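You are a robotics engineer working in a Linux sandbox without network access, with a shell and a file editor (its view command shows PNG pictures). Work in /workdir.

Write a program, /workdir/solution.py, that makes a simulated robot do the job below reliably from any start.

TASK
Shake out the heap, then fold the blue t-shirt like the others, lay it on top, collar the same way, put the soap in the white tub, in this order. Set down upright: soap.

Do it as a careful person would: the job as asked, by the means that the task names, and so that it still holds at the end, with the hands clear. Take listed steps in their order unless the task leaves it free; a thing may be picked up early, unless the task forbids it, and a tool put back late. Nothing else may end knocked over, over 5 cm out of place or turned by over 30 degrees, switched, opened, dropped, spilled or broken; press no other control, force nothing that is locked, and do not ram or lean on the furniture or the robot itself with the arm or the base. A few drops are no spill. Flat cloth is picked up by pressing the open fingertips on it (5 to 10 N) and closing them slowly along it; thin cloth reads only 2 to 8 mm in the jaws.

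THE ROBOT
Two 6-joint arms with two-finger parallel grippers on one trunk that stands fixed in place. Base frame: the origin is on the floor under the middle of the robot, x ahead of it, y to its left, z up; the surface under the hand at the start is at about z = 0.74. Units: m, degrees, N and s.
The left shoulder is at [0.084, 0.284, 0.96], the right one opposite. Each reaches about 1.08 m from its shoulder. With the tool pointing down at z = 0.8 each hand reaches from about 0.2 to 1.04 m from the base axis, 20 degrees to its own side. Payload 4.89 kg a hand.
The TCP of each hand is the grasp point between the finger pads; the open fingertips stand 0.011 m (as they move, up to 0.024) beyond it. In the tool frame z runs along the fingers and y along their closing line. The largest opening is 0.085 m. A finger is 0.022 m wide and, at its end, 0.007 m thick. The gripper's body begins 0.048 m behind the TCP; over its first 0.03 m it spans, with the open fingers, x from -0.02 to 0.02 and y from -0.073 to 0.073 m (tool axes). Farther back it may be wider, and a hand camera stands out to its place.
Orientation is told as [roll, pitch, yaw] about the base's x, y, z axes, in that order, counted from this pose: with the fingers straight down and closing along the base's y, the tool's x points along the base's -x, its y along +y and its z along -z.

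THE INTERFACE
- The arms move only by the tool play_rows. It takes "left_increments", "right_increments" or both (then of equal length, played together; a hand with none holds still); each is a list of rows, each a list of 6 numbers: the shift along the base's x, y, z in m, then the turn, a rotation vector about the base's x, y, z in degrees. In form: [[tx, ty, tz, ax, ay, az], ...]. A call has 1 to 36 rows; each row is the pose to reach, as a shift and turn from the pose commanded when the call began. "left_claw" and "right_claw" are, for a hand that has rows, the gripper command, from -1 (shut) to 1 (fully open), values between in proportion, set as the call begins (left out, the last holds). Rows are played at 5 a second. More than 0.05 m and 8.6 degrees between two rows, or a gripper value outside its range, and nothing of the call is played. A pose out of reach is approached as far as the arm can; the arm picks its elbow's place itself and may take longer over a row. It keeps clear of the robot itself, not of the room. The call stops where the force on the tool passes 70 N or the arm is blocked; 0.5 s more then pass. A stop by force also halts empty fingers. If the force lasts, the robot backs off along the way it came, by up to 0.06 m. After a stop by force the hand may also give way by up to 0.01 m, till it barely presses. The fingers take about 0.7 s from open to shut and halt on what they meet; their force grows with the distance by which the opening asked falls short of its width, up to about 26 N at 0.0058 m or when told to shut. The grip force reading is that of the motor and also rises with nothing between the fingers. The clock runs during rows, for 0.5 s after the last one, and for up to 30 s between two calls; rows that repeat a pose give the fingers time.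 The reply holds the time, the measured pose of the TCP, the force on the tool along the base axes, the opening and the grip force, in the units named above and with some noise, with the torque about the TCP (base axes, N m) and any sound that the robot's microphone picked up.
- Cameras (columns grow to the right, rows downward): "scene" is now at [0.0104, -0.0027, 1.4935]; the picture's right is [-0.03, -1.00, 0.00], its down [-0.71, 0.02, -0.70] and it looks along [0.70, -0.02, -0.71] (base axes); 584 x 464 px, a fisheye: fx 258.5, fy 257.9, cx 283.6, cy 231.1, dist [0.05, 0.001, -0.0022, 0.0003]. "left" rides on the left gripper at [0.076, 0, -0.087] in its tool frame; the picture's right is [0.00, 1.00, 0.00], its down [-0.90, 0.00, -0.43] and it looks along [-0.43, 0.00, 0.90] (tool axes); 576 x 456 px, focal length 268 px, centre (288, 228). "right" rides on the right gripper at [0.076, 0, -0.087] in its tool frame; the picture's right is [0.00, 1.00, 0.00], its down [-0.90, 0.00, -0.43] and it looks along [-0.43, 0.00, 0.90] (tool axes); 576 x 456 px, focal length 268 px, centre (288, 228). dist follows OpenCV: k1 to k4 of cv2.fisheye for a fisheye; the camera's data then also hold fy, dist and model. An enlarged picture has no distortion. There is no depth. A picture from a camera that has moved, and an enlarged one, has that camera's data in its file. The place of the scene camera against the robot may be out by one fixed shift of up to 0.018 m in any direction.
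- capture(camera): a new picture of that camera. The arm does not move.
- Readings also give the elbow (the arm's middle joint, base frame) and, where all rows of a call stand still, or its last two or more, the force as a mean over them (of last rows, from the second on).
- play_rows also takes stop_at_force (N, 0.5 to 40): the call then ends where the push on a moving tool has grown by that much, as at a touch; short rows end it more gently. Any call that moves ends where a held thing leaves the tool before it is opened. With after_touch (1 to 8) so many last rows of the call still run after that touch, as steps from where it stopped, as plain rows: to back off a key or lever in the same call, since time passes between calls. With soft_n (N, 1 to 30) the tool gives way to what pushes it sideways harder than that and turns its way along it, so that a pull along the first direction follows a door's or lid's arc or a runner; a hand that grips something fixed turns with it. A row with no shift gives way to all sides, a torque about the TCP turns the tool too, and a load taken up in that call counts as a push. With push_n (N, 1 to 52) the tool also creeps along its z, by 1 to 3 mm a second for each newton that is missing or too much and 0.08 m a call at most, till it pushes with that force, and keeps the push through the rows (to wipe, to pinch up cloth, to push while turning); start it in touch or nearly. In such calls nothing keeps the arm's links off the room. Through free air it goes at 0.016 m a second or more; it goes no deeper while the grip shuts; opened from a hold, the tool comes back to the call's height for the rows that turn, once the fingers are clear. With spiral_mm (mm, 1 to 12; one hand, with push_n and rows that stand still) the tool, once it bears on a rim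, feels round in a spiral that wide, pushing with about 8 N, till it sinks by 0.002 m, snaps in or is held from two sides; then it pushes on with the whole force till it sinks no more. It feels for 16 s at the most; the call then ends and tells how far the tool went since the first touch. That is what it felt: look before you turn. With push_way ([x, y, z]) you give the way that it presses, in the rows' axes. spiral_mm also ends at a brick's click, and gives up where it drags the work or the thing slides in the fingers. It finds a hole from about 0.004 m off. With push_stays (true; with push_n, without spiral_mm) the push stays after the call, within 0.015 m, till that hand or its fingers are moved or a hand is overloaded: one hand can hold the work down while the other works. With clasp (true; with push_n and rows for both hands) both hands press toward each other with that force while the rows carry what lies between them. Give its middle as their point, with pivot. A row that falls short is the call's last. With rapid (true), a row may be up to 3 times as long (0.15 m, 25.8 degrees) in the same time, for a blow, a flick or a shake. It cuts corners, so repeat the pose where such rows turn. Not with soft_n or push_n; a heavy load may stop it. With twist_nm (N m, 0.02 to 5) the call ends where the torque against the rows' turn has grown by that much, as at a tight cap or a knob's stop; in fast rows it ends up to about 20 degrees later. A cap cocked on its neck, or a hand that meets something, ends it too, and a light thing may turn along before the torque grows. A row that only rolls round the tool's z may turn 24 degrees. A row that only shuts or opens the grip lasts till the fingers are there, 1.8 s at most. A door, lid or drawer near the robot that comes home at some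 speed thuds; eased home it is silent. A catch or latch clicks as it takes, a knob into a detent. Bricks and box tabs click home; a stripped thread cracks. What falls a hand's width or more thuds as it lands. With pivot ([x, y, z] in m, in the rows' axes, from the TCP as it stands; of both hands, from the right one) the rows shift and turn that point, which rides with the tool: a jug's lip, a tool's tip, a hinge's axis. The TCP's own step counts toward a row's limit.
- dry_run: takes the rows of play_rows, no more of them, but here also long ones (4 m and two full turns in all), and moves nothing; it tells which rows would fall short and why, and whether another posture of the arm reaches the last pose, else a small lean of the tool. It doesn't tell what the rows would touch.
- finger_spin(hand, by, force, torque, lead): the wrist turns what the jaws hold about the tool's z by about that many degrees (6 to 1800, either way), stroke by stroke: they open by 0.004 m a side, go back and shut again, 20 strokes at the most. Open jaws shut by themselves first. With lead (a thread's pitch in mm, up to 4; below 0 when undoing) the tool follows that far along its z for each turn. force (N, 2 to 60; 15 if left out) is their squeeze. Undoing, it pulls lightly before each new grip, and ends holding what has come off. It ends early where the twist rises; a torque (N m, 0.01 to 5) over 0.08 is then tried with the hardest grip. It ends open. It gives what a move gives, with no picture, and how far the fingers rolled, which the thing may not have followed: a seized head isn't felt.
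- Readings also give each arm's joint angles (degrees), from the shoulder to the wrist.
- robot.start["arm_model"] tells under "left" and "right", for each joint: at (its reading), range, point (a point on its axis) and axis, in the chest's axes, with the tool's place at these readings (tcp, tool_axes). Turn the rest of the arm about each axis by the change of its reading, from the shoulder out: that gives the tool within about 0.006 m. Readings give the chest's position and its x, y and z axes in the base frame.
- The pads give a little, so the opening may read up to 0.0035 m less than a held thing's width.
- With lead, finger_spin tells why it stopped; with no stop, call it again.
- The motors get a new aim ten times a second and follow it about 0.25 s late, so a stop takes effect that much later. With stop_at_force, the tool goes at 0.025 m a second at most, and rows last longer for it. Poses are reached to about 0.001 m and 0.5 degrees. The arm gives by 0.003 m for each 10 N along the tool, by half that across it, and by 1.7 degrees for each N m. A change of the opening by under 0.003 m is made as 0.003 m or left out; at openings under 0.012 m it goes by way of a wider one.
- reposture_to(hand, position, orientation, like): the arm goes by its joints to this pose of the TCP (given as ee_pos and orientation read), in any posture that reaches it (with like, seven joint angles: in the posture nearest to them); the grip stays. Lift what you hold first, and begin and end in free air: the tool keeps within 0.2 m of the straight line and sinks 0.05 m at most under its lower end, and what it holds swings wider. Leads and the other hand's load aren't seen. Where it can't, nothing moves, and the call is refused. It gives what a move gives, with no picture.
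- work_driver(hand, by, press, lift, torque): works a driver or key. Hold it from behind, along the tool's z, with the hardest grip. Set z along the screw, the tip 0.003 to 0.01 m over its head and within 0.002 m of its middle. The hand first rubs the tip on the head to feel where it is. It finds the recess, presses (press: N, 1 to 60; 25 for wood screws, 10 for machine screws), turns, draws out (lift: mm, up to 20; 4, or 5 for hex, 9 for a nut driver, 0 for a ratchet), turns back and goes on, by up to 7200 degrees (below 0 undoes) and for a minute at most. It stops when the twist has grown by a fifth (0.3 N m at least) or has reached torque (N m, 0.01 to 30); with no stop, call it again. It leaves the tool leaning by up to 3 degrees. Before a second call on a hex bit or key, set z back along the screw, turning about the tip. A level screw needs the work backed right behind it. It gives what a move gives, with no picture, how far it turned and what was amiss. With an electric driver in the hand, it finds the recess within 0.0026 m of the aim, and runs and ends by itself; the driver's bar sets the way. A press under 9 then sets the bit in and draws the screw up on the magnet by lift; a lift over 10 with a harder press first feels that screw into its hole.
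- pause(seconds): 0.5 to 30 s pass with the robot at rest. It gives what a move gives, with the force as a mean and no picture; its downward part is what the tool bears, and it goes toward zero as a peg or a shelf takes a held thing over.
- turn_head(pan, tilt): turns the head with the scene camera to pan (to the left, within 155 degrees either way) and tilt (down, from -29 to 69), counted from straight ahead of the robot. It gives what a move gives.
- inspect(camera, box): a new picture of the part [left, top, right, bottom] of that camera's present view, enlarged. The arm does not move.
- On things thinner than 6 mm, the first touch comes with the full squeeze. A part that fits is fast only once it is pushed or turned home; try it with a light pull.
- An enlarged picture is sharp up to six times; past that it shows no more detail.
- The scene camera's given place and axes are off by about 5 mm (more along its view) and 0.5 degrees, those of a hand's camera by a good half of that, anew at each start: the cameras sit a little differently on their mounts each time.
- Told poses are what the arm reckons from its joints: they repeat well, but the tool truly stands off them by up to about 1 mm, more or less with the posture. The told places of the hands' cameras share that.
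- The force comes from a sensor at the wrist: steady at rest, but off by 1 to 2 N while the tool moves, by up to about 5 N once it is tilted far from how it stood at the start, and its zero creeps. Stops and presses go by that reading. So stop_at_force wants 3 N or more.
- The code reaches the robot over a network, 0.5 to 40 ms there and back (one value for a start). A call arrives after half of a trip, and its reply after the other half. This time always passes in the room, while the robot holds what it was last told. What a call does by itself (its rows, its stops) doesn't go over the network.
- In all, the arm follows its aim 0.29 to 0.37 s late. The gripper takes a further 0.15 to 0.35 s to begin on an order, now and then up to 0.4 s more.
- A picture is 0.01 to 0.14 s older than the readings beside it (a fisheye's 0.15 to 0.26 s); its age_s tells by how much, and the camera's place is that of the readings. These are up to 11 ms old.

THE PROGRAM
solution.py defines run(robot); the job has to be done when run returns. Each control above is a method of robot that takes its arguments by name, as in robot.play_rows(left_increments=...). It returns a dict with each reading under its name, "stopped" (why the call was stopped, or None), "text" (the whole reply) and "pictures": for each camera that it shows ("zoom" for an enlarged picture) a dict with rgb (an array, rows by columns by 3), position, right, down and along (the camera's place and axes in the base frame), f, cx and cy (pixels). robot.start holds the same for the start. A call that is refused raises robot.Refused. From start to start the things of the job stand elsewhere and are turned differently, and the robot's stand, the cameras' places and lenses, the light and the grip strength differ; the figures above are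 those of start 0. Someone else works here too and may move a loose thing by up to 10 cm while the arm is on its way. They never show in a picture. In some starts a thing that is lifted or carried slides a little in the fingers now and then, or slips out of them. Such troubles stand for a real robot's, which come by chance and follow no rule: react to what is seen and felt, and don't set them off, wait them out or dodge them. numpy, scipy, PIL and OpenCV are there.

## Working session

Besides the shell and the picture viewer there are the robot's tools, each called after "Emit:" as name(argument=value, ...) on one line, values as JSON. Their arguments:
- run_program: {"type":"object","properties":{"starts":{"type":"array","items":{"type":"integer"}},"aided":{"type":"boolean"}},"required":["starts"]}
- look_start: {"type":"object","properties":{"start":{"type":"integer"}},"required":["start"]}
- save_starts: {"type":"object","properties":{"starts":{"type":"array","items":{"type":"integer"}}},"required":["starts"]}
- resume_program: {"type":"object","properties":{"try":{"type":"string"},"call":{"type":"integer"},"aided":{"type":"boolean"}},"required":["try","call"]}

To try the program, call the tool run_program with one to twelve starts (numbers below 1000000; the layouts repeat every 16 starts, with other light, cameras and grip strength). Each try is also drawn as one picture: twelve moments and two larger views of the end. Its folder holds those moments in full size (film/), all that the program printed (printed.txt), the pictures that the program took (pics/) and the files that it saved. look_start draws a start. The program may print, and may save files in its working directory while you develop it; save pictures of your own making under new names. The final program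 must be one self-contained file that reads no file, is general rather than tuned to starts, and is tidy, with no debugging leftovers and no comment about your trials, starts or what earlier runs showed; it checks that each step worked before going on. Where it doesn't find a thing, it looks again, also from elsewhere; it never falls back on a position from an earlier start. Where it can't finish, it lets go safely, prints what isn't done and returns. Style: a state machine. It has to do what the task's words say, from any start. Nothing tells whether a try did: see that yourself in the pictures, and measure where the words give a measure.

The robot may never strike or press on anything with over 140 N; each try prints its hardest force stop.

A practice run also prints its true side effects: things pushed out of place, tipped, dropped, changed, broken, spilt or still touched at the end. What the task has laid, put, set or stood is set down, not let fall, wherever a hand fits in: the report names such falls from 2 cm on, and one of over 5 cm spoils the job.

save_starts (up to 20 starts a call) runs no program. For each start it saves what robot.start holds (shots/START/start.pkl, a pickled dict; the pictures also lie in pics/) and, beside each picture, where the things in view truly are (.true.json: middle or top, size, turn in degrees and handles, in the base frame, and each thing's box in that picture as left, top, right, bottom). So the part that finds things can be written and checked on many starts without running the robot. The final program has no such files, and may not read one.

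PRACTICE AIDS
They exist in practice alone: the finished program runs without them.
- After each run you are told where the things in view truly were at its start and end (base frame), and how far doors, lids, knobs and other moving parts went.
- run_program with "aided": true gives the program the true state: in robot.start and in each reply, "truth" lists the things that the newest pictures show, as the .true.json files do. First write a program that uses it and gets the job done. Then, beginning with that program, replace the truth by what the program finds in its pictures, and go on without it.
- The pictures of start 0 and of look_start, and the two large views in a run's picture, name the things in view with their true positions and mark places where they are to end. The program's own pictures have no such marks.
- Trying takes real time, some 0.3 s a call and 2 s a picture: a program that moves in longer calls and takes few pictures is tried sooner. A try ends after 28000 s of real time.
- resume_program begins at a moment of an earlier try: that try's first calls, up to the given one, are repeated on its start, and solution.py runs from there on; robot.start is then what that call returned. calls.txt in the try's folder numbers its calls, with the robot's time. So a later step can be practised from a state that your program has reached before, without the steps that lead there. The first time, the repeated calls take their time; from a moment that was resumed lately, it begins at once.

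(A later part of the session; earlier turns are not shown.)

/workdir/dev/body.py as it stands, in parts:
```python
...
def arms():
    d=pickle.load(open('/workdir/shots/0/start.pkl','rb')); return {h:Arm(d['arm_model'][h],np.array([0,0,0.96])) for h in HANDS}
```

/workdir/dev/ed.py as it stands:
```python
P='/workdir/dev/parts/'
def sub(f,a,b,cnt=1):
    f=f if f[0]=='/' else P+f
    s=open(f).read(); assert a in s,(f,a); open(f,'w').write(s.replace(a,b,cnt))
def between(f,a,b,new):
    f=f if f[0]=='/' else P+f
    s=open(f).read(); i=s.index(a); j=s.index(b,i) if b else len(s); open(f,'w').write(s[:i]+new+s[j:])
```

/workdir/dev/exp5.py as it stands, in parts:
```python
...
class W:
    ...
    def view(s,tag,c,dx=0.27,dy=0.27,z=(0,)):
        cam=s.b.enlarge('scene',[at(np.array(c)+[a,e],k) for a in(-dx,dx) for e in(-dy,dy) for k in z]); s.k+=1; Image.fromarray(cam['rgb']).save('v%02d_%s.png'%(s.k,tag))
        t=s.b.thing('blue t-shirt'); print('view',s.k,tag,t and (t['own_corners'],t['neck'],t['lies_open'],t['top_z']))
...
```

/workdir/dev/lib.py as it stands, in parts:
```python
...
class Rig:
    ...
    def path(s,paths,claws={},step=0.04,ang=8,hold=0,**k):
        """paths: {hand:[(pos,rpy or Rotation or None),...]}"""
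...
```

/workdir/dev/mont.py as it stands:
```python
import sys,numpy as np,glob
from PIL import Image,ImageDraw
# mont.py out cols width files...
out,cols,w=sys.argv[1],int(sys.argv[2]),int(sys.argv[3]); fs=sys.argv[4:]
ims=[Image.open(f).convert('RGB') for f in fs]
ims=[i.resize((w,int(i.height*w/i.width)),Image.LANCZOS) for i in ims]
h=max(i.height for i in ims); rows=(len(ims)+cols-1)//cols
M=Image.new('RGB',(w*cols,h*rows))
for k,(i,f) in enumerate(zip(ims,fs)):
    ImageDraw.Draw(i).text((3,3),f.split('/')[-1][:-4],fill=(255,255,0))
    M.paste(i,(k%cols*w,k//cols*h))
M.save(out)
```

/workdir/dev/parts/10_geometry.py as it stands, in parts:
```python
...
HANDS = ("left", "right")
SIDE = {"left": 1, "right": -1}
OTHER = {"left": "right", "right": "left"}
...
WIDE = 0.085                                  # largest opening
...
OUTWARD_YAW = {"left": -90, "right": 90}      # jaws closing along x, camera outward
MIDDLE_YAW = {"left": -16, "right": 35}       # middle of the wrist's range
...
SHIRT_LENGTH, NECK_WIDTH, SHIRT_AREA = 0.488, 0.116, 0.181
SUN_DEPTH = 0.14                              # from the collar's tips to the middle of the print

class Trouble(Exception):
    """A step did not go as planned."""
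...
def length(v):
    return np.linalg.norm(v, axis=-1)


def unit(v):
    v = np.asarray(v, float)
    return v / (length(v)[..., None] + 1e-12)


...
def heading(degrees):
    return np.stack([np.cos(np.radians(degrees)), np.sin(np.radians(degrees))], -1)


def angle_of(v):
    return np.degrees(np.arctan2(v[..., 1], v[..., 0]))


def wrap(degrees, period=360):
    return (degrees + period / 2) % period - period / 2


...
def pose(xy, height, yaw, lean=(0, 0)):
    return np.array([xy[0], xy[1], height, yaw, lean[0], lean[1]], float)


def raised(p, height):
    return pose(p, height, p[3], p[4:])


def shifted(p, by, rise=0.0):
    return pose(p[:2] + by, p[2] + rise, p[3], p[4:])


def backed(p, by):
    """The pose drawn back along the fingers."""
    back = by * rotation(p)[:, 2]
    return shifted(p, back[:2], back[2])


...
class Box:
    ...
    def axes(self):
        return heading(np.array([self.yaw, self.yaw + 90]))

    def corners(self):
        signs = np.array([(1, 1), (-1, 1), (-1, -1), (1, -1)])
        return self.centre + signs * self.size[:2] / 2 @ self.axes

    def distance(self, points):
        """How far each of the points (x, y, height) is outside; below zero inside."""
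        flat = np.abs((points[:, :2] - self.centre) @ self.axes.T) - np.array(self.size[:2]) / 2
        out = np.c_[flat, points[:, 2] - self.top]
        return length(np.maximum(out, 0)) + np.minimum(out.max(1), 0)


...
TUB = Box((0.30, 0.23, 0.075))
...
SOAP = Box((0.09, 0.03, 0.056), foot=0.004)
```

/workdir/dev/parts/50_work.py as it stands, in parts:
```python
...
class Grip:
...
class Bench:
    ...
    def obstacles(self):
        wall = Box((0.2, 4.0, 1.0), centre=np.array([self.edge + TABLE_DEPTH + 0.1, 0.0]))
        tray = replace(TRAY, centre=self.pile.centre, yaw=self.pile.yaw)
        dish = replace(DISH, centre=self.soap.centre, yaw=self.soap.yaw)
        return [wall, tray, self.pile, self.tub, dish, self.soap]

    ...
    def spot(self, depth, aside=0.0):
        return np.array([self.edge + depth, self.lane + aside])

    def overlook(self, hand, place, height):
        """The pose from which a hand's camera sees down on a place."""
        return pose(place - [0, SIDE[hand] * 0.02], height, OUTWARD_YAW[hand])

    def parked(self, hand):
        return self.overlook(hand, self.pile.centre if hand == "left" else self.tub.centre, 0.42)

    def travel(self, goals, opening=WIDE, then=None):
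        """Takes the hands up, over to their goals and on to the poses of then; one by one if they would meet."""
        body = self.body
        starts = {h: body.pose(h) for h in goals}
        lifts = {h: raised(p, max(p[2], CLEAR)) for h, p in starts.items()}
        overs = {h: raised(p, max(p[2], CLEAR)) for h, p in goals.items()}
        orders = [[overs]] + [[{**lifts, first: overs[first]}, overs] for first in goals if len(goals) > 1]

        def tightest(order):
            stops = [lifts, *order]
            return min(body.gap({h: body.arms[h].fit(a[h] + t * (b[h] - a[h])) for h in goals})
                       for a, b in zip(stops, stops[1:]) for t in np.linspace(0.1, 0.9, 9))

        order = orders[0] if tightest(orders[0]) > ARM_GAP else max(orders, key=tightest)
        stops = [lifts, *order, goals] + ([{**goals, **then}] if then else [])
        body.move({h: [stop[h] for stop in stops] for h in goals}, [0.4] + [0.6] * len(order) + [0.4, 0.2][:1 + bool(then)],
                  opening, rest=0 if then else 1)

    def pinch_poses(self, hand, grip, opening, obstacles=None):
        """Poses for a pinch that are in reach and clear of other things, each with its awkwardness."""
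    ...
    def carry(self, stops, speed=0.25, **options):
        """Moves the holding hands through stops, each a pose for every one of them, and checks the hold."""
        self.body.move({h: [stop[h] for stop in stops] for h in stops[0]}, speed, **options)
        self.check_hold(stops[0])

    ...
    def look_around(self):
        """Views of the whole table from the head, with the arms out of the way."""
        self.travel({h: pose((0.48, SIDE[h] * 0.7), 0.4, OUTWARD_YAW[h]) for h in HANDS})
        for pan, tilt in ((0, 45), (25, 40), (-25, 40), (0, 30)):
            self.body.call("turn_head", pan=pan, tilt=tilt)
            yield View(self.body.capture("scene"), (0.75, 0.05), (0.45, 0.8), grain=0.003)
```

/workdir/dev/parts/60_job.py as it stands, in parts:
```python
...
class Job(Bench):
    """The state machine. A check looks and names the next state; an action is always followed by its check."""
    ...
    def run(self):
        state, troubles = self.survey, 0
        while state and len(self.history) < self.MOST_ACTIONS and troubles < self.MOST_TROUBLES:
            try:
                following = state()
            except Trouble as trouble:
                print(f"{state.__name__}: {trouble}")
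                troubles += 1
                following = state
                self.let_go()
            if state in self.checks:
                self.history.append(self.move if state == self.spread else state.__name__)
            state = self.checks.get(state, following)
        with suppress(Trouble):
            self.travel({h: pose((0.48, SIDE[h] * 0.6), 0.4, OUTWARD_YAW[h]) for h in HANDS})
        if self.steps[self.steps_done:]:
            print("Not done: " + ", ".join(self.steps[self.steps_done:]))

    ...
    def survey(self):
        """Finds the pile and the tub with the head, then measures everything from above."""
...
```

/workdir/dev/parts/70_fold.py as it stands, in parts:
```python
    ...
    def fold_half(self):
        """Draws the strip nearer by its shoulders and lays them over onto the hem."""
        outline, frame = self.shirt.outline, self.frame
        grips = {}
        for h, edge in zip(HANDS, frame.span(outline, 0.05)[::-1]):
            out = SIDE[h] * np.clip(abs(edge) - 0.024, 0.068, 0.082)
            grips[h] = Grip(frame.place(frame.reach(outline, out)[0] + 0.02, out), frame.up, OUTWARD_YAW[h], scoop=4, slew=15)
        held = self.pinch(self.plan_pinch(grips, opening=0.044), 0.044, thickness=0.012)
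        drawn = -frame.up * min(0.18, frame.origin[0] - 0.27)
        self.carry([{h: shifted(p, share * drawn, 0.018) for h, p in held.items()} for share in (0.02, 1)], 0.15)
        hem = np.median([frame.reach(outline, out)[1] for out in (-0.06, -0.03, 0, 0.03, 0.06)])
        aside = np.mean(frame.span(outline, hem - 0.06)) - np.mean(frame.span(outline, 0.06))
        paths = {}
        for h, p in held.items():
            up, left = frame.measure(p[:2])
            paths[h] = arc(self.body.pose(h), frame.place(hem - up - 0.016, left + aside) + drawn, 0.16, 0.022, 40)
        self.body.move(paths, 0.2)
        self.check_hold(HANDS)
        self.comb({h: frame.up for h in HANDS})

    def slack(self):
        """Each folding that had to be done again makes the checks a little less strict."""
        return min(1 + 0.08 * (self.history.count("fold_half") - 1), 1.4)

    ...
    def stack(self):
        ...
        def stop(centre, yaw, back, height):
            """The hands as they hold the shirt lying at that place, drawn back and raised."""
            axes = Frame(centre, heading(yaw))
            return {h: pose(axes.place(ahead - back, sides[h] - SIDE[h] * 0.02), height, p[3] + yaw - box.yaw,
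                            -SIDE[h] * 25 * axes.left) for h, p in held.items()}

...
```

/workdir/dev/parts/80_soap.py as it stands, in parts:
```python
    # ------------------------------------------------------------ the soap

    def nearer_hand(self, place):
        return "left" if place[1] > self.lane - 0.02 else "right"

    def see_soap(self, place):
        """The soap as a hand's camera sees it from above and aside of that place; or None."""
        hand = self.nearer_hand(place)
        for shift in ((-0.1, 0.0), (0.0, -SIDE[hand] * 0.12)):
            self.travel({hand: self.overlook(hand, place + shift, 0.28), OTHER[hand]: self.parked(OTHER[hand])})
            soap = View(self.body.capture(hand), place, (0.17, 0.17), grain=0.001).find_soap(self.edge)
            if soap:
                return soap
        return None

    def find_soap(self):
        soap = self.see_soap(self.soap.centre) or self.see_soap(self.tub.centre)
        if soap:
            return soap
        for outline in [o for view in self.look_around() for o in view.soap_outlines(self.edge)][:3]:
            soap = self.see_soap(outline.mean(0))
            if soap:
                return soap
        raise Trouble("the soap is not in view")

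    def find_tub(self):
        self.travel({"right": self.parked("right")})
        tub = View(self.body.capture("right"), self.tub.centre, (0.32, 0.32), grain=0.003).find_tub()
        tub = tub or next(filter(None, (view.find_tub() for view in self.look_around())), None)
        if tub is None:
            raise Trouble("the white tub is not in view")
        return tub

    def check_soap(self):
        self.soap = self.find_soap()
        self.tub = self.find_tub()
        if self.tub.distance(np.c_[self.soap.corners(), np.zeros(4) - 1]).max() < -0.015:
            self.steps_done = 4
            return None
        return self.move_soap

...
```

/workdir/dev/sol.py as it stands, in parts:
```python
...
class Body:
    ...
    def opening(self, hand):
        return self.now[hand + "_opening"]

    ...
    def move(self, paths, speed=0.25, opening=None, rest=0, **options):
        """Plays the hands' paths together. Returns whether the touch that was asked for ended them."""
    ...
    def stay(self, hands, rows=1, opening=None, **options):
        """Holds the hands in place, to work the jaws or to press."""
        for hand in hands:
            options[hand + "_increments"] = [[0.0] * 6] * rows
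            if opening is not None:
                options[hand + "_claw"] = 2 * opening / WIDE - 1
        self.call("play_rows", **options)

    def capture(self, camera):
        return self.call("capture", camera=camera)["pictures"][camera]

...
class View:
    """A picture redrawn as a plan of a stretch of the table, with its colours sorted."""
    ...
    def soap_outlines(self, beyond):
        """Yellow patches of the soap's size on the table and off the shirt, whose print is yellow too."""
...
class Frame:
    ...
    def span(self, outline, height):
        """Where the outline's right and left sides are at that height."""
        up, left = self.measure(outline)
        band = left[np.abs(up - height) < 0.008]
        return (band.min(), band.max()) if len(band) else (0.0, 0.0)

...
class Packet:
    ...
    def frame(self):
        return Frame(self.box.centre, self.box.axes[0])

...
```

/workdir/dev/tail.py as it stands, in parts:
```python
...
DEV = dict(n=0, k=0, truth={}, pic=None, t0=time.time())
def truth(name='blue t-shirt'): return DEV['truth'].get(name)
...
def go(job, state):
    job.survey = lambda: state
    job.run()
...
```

```bash
cd /workdir/runs/029_start7; grep -v '^  lane' log.txt | cut -c1-200; python3 ../../dev/mont.py /workdir/dev/v/m.png 3 560 v0[2-9]*.png v1[0-3]*.png
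```

```text
STATE examine  t175 real 0 call 0
  #1 t177 l(0.550 0.212 0.460|-90 -0 0) F0,0,0 o85.1 r(0.571 -0.217 0.420|90 0 -0) F-0,0,0 o85.1
PIC v01_smooth call 4 ([[0.916, 0.285, 0.75], [0.865, -0.011, 0.752], [0.485, -0.023, 0.753], [0.539, 0.312, 0.756]], [0.427, 0.149, 0.742], 0.9, 0.766)
STATE check_strip  t177 real 3 call 4
STATE fold_side  t177 real 3 call 4
  #5 t181 l(0.895 0.285 0.008|-2 9 -0) F-0,1,0 o31.5 r(0.525 0.343 0.009|88 -0 9) F-0,1,-1 o31.9
  #6 t183 l(0.897 0.284 0.004|-2 9 -0) F-1,0,6 o31.5 r(0.525 0.344 0.004|88 0 9) F-0,-1,6 o32.3
  #7 t185 l(0.897 0.284 0.004|-2 10 -0) F0,-2,8 o3.0 r(0.525 0.345 0.005|88 0 9) F0,1,6 o4.2
  #8 t189 l(0.894 0.224 0.014|-2 1 35) F-0,1,2 o3.0 r(0.520 0.219 0.019|88 1 40) F-0,2,-1 o4.2
  #9 t191 l(0.894 0.224 0.014|-2 1 35) F-0,1,3 o24.7 r(0.520 0.219 0.020|88 1 40) F-1,1,-2 o24.7
  #10 t193 l(0.893 0.183 0.074|-2 3 35) F-0,1,2 o25.1 r(0.519 0.199 0.079|88 1 40) F-1,1,-2 o24.7
STATE check_strip  t193 real 58 call 10
  #11 t195 l(0.549 0.240 0.460|-90 -0 -0) F0,0,0 o85.1 r(0.572 -0.216 0.421|90 -0 0) F-1,-0,-1 o84.7
PIC v02_fold_side call 14 ([[0.911, 0.206, 0.755], [0.877, -0.01, 0.752], [0.487, -0.022, 0.754], [0.533, 0.181, 0.759]], [0.427, 0.149, 0.742], 0.75, 0.77)
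SPAN 0.05:(-0.182 0.103) 0.12:(-0.213 0.107) 0.20:(-0.187 0.109) 0.30:(-0.173 0.114) 0.40:(-0.165 0.114) 0.46:(-0.169 0.113) len 0.486
STATE fold_side  t195 real 62 call 14
  #15 t199 l(0.495 -0.052 0.011|-62 12 -24) F-0,1,-1 o31.5 r(0.854 -0.022 0.006|-2 -0 -0) F0,-0,-0 o32.3
  #16 t201 l(0.497 -0.054 0.008|-63 13 -24) F-1,1,6 o31.9 r(0.854 -0.021 0.001|-2 0 0) F-2,0,7 o32.7
  #17 t207 l(0.498 -0.055 0.009|-62 13 -24) F1,0,7 o4.6 r(0.854 -0.021 0.002|-2 0 0) F-0,1,6 o3.4
  #18 t210 l(0.502 0.095 0.020|-62 -2 -40) F1,-2,-2 o4.2 r(0.856 0.064 0.014|-2 21 -22) F1,-2,1 o3.0
  #19 t211 l(0.502 0.094 0.020|-62 -2 -40) F-0,-2,-1 o24.7 r(0.856 0.064 0.014|-2 21 -22) F1,-2,1 o25.1
  #20 t213 l(0.502 0.115 0.079|-62 -2 -40) F0,-2,-3 o24.7 r(0.858 0.103 0.074|-2 27 -18) F-0,-2,-0 o25.1
STATE check_strip  t213 real 138 call 20
  #21 t215 l(0.550 0.245 0.461|-90 -0 -0) F-0,-0,0 o85.1 r(0.571 -0.216 0.420|90 0 0) F-0,-0,0 o84.7
PIC v03_fold_side call 24 ([[0.912, 0.199, 0.754], [0.879, 0.09, 0.748], [0.495, 0.122, 0.758], [0.535, 0.179, 0.758]], [0.429, 0.147, 0.742], 0.55, 0.775)
SPAN 0.05:(-0.096 0.102) 0.12:(-0.098 0.104) 0.20:(-0.104 0.105) 0.30:(-0.109 0.107) 0.40:(-0.111 0.104) 0.46:(-0.108 0.106) len 0.486
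STATE fold_half  t215 real 143 call 24
  #25 t218 l(0.455 0.231 0.011|-92 4 0) F0,0,0 o44.5 r(0.440 0.081 0.011|88 4 -0) F-0,-0,0 o44.8
  #26 t221 l(0.457 0.231 0.000|-92 4 0) F-1,0,5 o44.8 r(0.442 0.082 0.001|88 4 0) F-0,-1,6 o44.1
  #27 t224 l(0.457 0.230 0.004|-92 4 -0) F2,1,7 o3.4 r(0.442 0.082 0.004|88 4 -0) F0,1,8 o4.2
  #28 t226 l(0.309 0.236 0.018|-92 4 -0) F0,-0,0 o3.0 r(0.294 0.086 0.018|88 4 -0) F0,0,-1 o3.4
  #29 t230 l(0.703 0.216 0.022|-92 -40 2) F0,-2,1 o3.0 r(0.709 0.067 0.022|88 -31 9) F-1,3,-1 o3.4
  #30 t232 l(0.703 0.216 0.022|-92 -40 2) F0,-1,1 o25.1 r(0.709 0.067 0.022|88 -31 9) F-1,3,-0 o24.7
  #31 t233 l(0.753 0.215 0.082|-92 -38 1) F0,-1,-0 o25.1 r(0.759 0.065 0.082|88 -22 15) F-1,2,-1 o24.7
STATE check_packet  t233 real 229 call 31
  #32 t235 l(0.550 0.240 0.461|-90 -0 -0) F-0,-0,0 o85.1 r(0.573 -0.220 0.420|90 0 0) F-0,0,0 o85.1
PIC v04_fold_half call 35 ([[0.751, 0.209, 0.75], [0.729, 0.098, 0.746], [0.641, 0.092, 0.75], [0.621, 0.207, 0.754]], [0.714, 0.133, 0.769], 0.28, 0.782)
PACKET size [0.228 0.216] model [0.234 0.211] out 0.006 fill 0.994 sun [ 0.151 -0.009] offset [ 0.09  -0.404] turn -3.9
STATE stack  t235 real 234 call 35
  #36 t239 l(0.704 0.239 0.020|-1 -0 -10) F0,-0,0 o60.4 r(0.699 0.055 0.020|178 0 10) F-1,0,0 o60.4
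  #37 t241 l(0.704 0.235 0.001|-1 -0 -9) F-3,2,9 o61.2 r(0.699 0.059 0.000|178 0 9) F-2,-3,8 o61.2
  #38 t244 l(0.704 0.232 0.007|-2 -0 -11) F1,-8,10 o5.7 r(0.700 0.064 0.007|179 1 11) F1,12,13 o8.7
  #39 t247 l(0.563 0.238 0.261|-2 -1 -25) F-1,-13,-2 o5.7 r(0.558 0.061 0.259|178 0 24) F0,12,-2 o8.0
  #40 t253 l(0.592 0.639 0.060|3 1 -25) F-1,-12,-1 o5.7 r(0.597 0.464 0.060|183 4 33) F-2,12,-1 o8.0
  #41 t255 l(0.591 0.637 0.060|2 1 -25) F0,-1,-2 o40.3 r(0.597 0.466 0.060|183 4 34) F-1,1,-2 o39.9
  #42 t257 l(0.590 0.693 0.121|2 1 -24) F0,-1,-2 o40.3 r(0.601 0.411 0.119|183 4 33) F-1,1,-1 o39.5
STATE check_stack  t257 real 429 call 42
  #43 t260 l(0.552 0.529 0.460|-90 -0 -0) F0,-0,0 o84.7 r(0.573 -0.221 0.421|90 -0 -0) F-0,0,0 o85.1
PIC v05_pile call 45 ([[0.636, 0.619, 0.801], [0.629, 0.496, 0.792], [0.538, 0.488, 0.797], [0.504, 0.613, 0.795]], [0.624, 0.529, 0.795], 0.28, 0.827)
PIC v06_pileside call 47 ([[0.636, 0.619, 0.801], [0.629, 0.496, 0.792], [0.538, 0.488, 0.797], [0.504, 0.613, 0.795]], [0.624, 0.529, 0.795], 0.28, 0.827)
PACKET size [0.24  0.223] model [0.234 0.211] out 0.003 fill 0.988 sun [ 0.155 -0.014] offset [-0.001 -0.003] turn 0.6
STATE check_soap  t260 real 437 call 47
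  #48 t262 l(0.685 0.399 0.279|-90 0 -0) F0,0,0 o84.7 r(0.574 -0.220 0.420|90 -0 -0) F-0,0,0 o85.1
  #50 t264 r(0.573 -0.220 0.420|90 -0 -0) F-1,0,0 o85.1
STATE move_soap  t264 real 440 call 51
  #52 t266 l(0.783 0.418 0.110|-52 -0 0) F0,0,1 o69.9 r(0.574 -0.221 0.420|90 0 0) F-1,1,-0 o70.3
  #54 t268 l(0.785 0.419 0.006|-52 0 -0) F-0,0,1 o69.9
  #55 t270 l(0.786 0.419 0.010|-52 1 0) F-0,1,8 o30.4
  #56 t271 l(0.784 0.419 0.031|-52 0 -0) F0,-0,-2 o30.0
  gap -0.029
  #57 t277 l(0.574 -0.241 0.102|-52 1 -0) F0,0,-1 o30.0
  gap -0.030
  #59 t279 l(0.574 -0.241 0.030|-52 1 0) F-0,0,-1 o30.0
  #60 t281 l(0.574 -0.241 0.010|-52 1 0) F0,0,-1 o30.0 stopped in row 7 (left hand): the force on the tool changed by as much as was asked; the commanded pose now lies on the row's line, as far along 
  #61 t282 l(0.574 -0.241 0.010|-52 1 0) F0,0,0 o55.1
  gap -0.017
  #62 t284 l(0.574 -0.240 0.105|-52 1 0) F-0,0,-0 o55.1 left hand out of reach, approached as far as the arm can: row 5 (row 5: the arm would meet the other arm; short by 0.005 m and 0.0 degrees)
move_soap: a move ended early: out of reach
  gap -0.031
  #63 t285 r(0.574 -0.222 0.420|90 0 0) F0,-0,-0 o70.3 right hand out of reach, approached as far as the arm can: row 1 (row 1: the arm would meet the other arm; short by 0.032 m and 0.0 degrees)
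  gap -0.031
  #64 t286 l(0.574 -0.240 0.105|-52 1 0) F-0,-0,-0 o55.1 left hand out of reach, approached as far as the arm can: row 1 (row 1: the arm would meet the other arm; short by 0.033 m and 0.0 degrees)
STATE check_soap  t286 real 461 call 64
  gap -0.031
  #65 t287 l(0.574 -0.241 0.105|-52 1 0) F0,-0,-0 o85.1 r(0.574 -0.222 0.420|90 0 0) F0,-0,-0 o85.1 left hand out of reach, approached as far as the arm can: row 1 (row 1: the arm would meet the other
check_soap: a move ended early: out of reach
  gap -0.031
  #66 t289 r(0.574 -0.322 0.420|90 0 0) F-0,-0,-1 o85.1
  gap 0.017
  #67 t290 l(0.574 -0.140 0.110|-52 1 0) F0,-0,0 o85.1
STATE check_soap  t290 real 464 call 67
  #68 t292 l(0.684 0.398 0.280|-90 -0 0) F0,0,0 o85.1 r(0.574 -0.221 0.419|90 0 -0) F-0,0,0 o85.1
  #70 t294 l(0.784 0.277 0.280|-90 -0 0) F0,-0,0 o85.1 r(0.574 -0.220 0.420|90 0 -0) F-0,0,-0 o85.1
  #72 t296 l(0.522 0.528 0.420|-90 0 0) F-0,-0,-0 o85.1 r(0.474 -0.221 0.280|90 -0 0) F-1,-1,0 o85.1
  #74 t298 r(0.573 -0.220 0.420|90 -0 0) F0,0,-0 o85.1
  #76 t300 l(0.480 0.600 0.400|-90 0 -0) F0,-1,0 o85.1 r(0.480 -0.600 0.399|90 -0 0) F0,1,-0 o85.1
END real 472Traceback (most recent call last):
  File "/workdir/runs/029_start7/../../dev/mont.py", line 5, in <module>
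    ims=[Image.open(f).convert('RGB') for f in fs]
         ~~~~~~~~~~^^^
    fp = builtins.open(filename, "rb")
FileNotFoundError: [Errno 2] No such file or directory: 'v1[0-3]*.png'
```

View /workdir/dev/v/m.png

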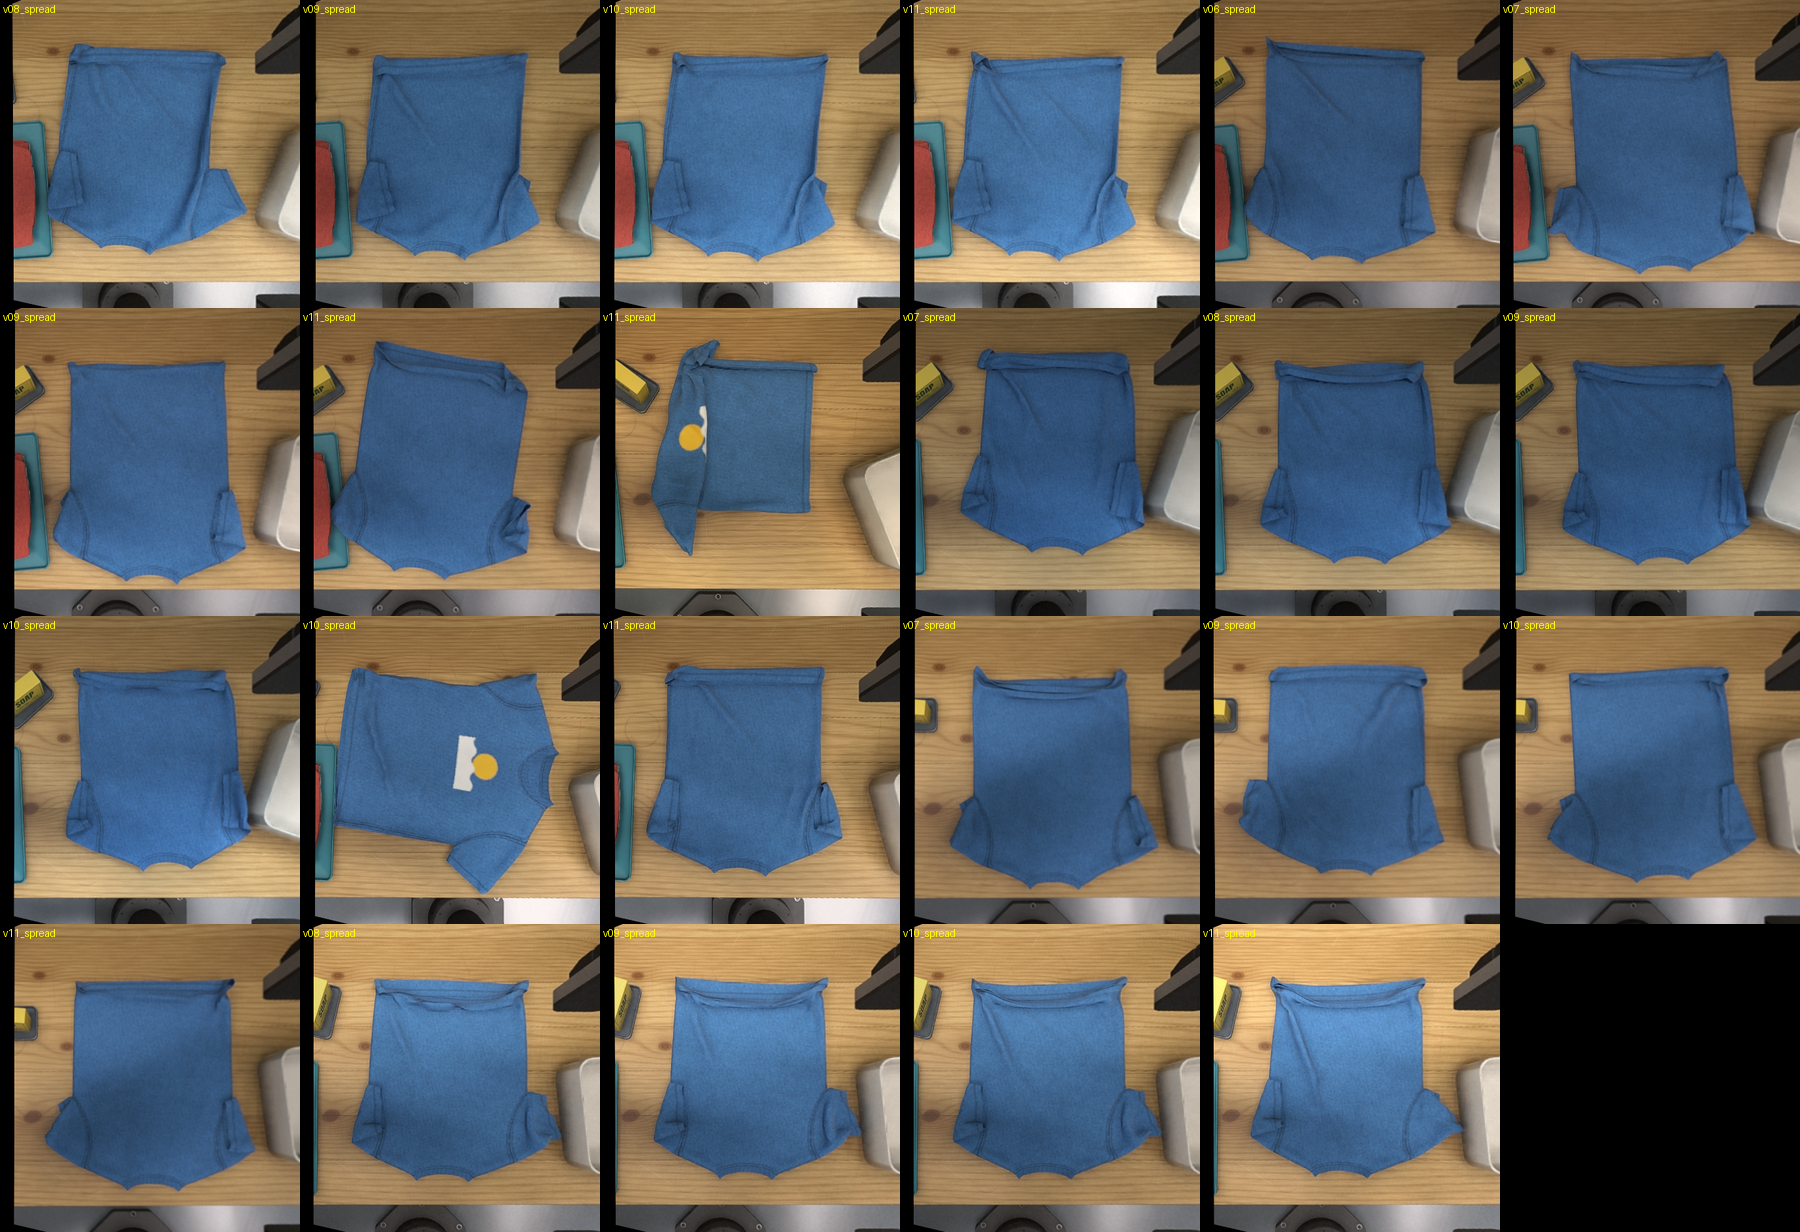

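```bash
cd /workdir/runs/029_start7; sed -i 's/^\( *\)ims=\[Image.open(f).convert(.RGB.) for f in fs\]/\1fs=[f for f in fs if "*" not in f]; ims=[Image.open(f).convert("RGB") for f in fs]/' ../../dev/mont.py; python3 ../../dev/mont.py /workdir/dev/v/m.png 2 760 v0[3-9]*.png
```

```text
(no output)
```

View /workdir/dev/v/m.png

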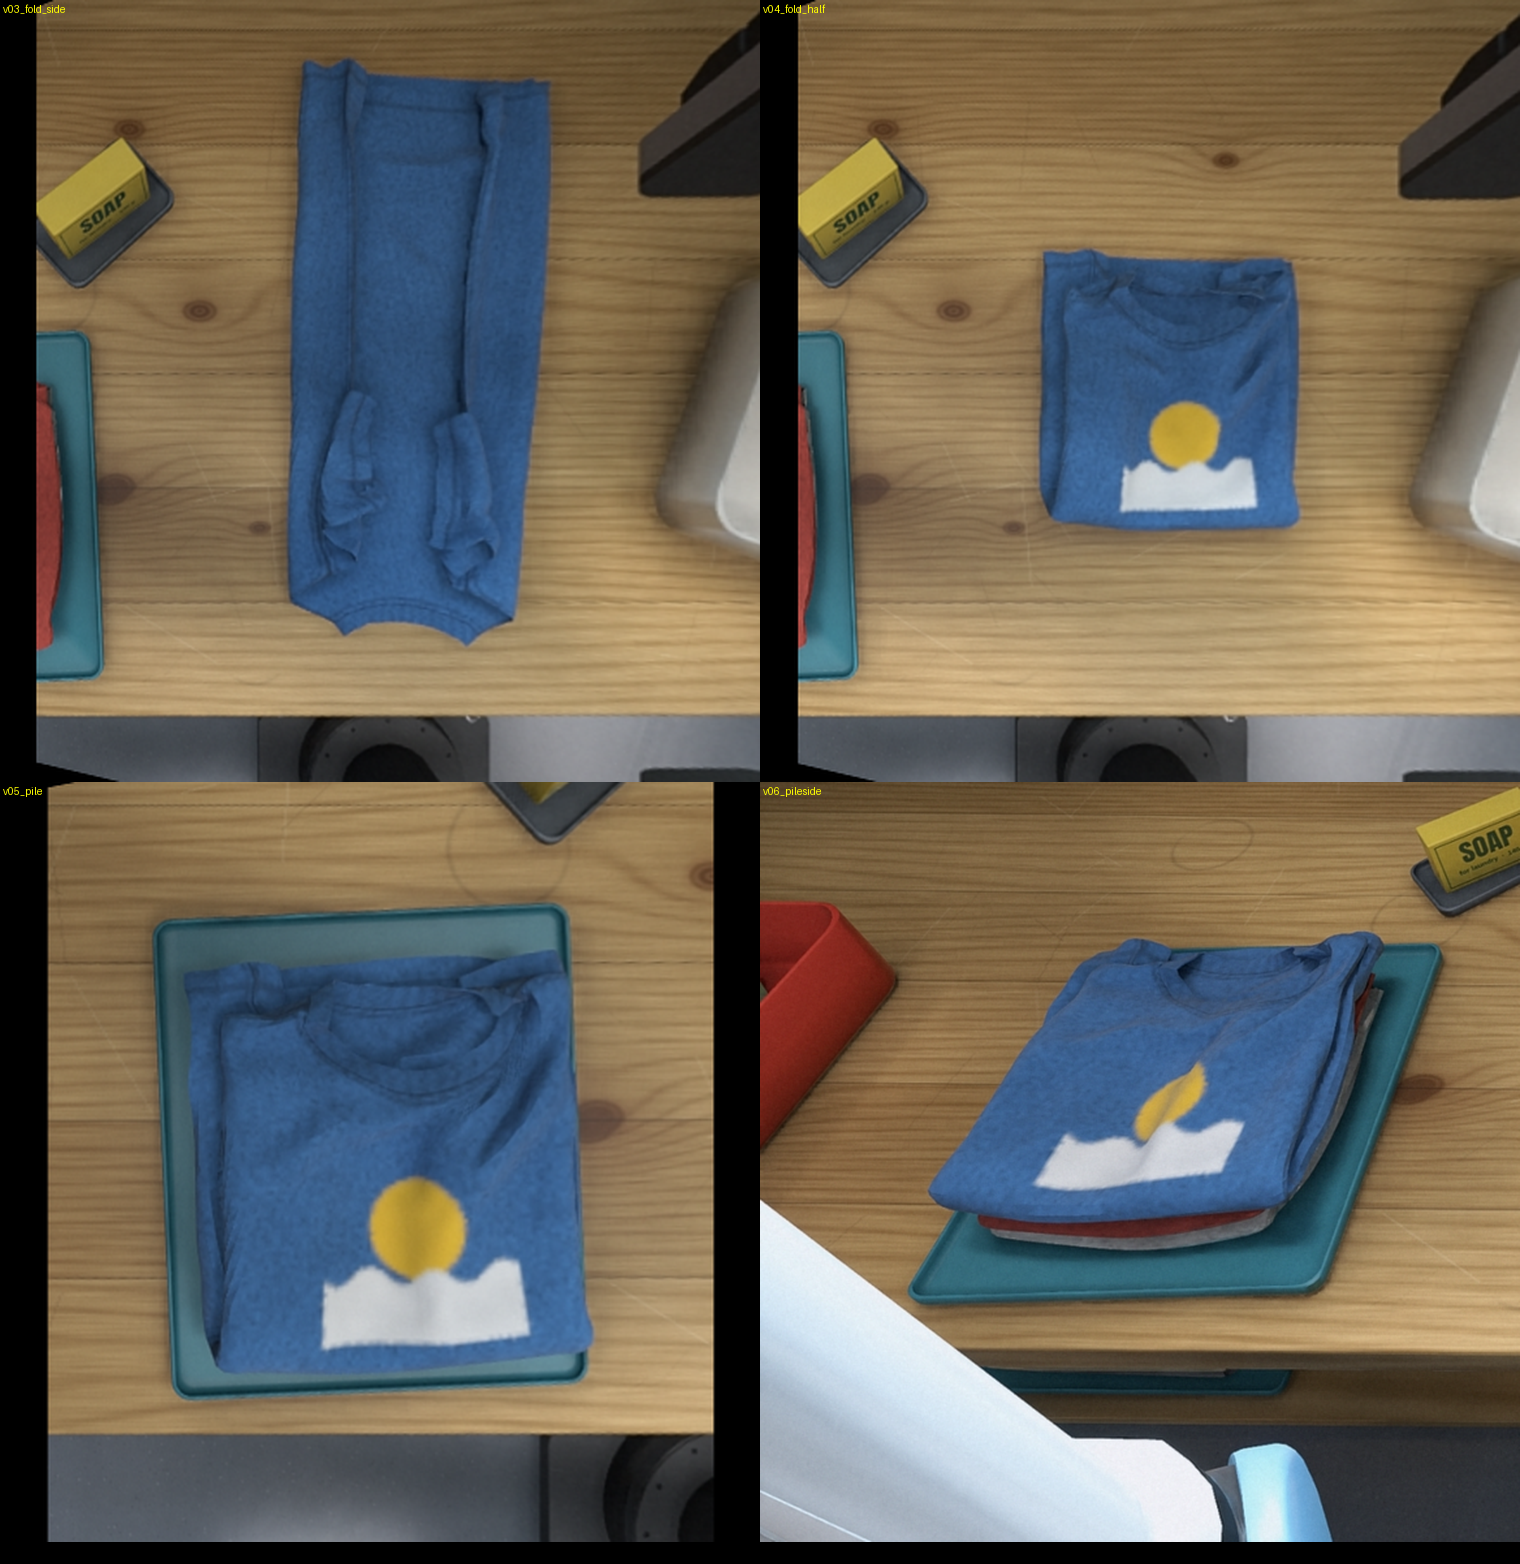

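```bash
cd /workdir/dev; cat > /tmp/e1.py <<'EOF'
import sys; sys.path.insert(0,'/workdir/dev')
from ed import *
sub('70_fold.py',"aside = np.mean(frame.span(outline, hem - 0.06)) - np.mean(frame.span(outline, 0.06))","aside = np.mean(frame.span(outline, hem - 0.06))")
sub('70_fold.py',"hem - up - 0.016","hem - up - 0.01")
sub('70_fold.py',"axes.place(ahead - back, sides[h] - SIDE[h] * 0.02)","axes.place(ahead - back, sides[h] - SIDE[h] * 0.024)")
sub('10_geometry.py',"SUN_DEPTH = 0.14  ","SUN_DEPTH = 0.143 ")
sub('50_work.py','''    def travel(''','''    def away(self, hand):
        return pose((0.48, SIDE[hand] * 0.7), 0.4, OUTWARD_YAW[hand])

    def travel(''')
sub('50_work.py',"self.travel({h: pose((0.48, SIDE[h] * 0.7), 0.4, OUTWARD_YAW[h]) for h in HANDS})","self.travel({h: self.away(h) for h in HANDS})")
sub('60_job.py',"self.travel({h: pose((0.48, SIDE[h] * 0.6), 0.4, OUTWARD_YAW[h]) for h in HANDS})","self.travel({h: self.away(h) for h in HANDS})")
open(P+'80_soap.py','w').write('''    # ------------------------------------------------------------ the soap

    def see_soap(self, place):
        """The soap as a hand's camera sees it from above and aside of that place; or None."""
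        hand = "left" if place[1] > self.lane - 0.02 else "right"
        for shift in ((-0.1, 0.0), (0.0, -SIDE[hand] * 0.12)):
            self.travel({hand: self.overlook(hand, place + shift, 0.28), OTHER[hand]: self.away(OTHER[hand])})
            soap = View(self.body.capture(hand), place, (0.17, 0.17), grain=0.001).find_soap(self.edge)
            if soap:
                return soap
        return None

    def find_soap(self):
        soap = self.see_soap(self.soap.centre)
        if soap:
            return soap
        for outline in [o for view in self.look_around() for o in view.soap_outlines(self.edge)][:3]:
            soap = self.see_soap(outline.mean(0))
            if soap:
                return soap
        raise Trouble("the soap is not in view")

    def find_tub(self):
        self.travel({"left": self.away("left"), "right": self.parked("right")})
        tub = View(self.body.capture("right"), self.tub.centre, (0.32, 0.32), grain=0.003).find_tub()
        tub = tub or next(filter(None, (view.find_tub() for view in self.look_around())), None)
        if tub is None:
            raise Trouble("the white tub is not in view")
        return tub

    def check_soap(self):
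        self.tub = self.find_tub()
        self.soap = self.find_soap()
        if self.tub.distance(np.c_[self.soap.corners(), np.zeros(4) - 1]).max() < -0.015:
            self.steps_done = 4
            return None
        return self.move_soap

    def move_soap(self):
        """Carries the soap into the tub, or as far as the middle of the table for the other hand to take it on."""
        body, soap = self.body, self.soap
        grip = Grip(soap.centre, soap.axes[1], 0, slew=0, floor=0.026)
        options = [(cost + 5 * (h == "left"), h, p) for h in HANDS for cost, p in self.pinch_poses(h, grip, 0.07, self.obstacles()[:-2])]
        if not options:
            raise Trouble("the soap cannot be reached")
        _, hand, p = min(options, key=lambda option: option[0])
        self.travel({hand: backed(p, 0.1), OTHER[hand]: self.away(OTHER[hand])}, 0.07)
        seen = View(body.capture(hand), soap.centre, (0.1, 0.1), grain=0.001).find_soap(self.edge)
        if seen is None or length(seen.centre - soap.centre) > 0.012 or abs(wrap(seen.yaw - soap.yaw, 180)) > 12:
            raise Trouble("the soap is no longer where it was")
        body.move({hand: [backed(p, 0.06), p]}, [0.2, 0.08])
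        body.stay([hand], 1, 0.0)
        try:
            if abs(body.opening(hand) - SOAP.size[1]) > 0.006:
                raise Trouble("the hand does not hold the soap")
            self.carry_soap(hand, body.pose(hand))
        finally:
            self.soap = replace(soap, centre=body.pose(hand)[:2])
            self.set_down(hand)

    def soap_goal(self, hand, held, *places):
        """The hand's pose, turned least, with the soap upright at the first of these places that it reaches; or None."""
        for place, turn in product(places, sorted(range(-180, 181, 15), key=abs)):
            p = pose(place, held[2], held[3] + turn, length(held[4:]) * heading(angle_of(held[4:]) + turn))
            if abs(p[3] - MIDDLE_YAW[hand]) < 150 and self.body.arms[hand].slack(p) > 0.015:
                return p
        return None

    def carry_soap(self, hand, held):
        """Takes the soap low over the table and the tub's rim to just above where it is to stand."""
        low, over = 0.018, TUB.top + 0.015
        gate = self.soap_goal(hand, held, *(self.spot(depth) for depth in np.arange(held[0] - self.edge, 0, -0.03)))
        self.carry([{hand: shifted(held, 0, low)}], 0.08)
        for _ in range(3):
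            tub, here = self.tub, self.body.pose(hand)
            goal = self.soap_goal(hand, held, *(tub.centre + shift * unit(gate[:2] - tub.centre) for shift in (0, 0.04)))
            if goal is None:
                relay = self.soap_goal(hand, held, self.spot(0.25))
                self.carry([{hand: shifted(p, 0, low)} for p in (gate, relay)], 0.15)
                return
            way = [shifted(goal, 0, over)]
            if here[2] < over:
                outside = next((p for p in np.linspace(goal, gate, 40) if tub.distance(p[None, :3])[0] > 0.09), gate)
                way = [shifted(gate, 0, low), shifted(outside, 0, low), shifted(outside, 0, over), *way]
            self.carry([{hand: p} for p in way], 0.15)
            self.tub = View(self.body.capture(hand), tub.centre, (0.32, 0.32), grain=0.003).find_tub() or tub
            if length(self.tub.centre - tub.centre) < 0.02:
                self.carry([{hand: shifted(goal, 0, 0.015)}], 0.08)
                return

    def set_down(self, hand):
        """Lowers what the hand holds till it stands, lets go and rises."""
        body = self.body
        if body.opening(hand) > 0.016:
            body.move({hand: [raised(body.pose(hand), 0.004)]}, 0.02, stop_at_force=4)
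        body.stay([hand], 1, min(body.opening(hand) + 0.025, WIDE))
        body.move({hand: [backed(body.pose(hand), 0.1)]}, 0.12)
''')
EOF
python3 /tmp/e1.py; cat > x6.py <<'EOF'
_ft = View.find_tub
def ft(s):
    t = _ft(s); print('  find_tub', t and (t.centre.round(3), round(t.yaw)), 'eye', s.eye.round(2)); DEV['k'] += 1; Image.fromarray(s.rgb).save('t%02d.png' % DEV['k']); return t
View.find_tub = ft
_fs = View.find_soap
def fs(s, *a):
    t = _fs(s, *a); print('  find_soap', t and (t.centre.round(3), round(t.yaw)), 'eye', s.eye.round(2), (truth('soap') or {}).get('middle')); DEV['k'] += 1; Image.fromarray(s.rgb).save('s%02d.png' % DEV['k']); return t
View.find_soap = fs
def main(robot):
    job = Job(robot); job.MOST_ACTIONS = 4; job.MOST_TROUBLES = 4; job.survey(); go(job, job.check_soap)
EOF
python3 build.py x6
```

```text
(no output)
```

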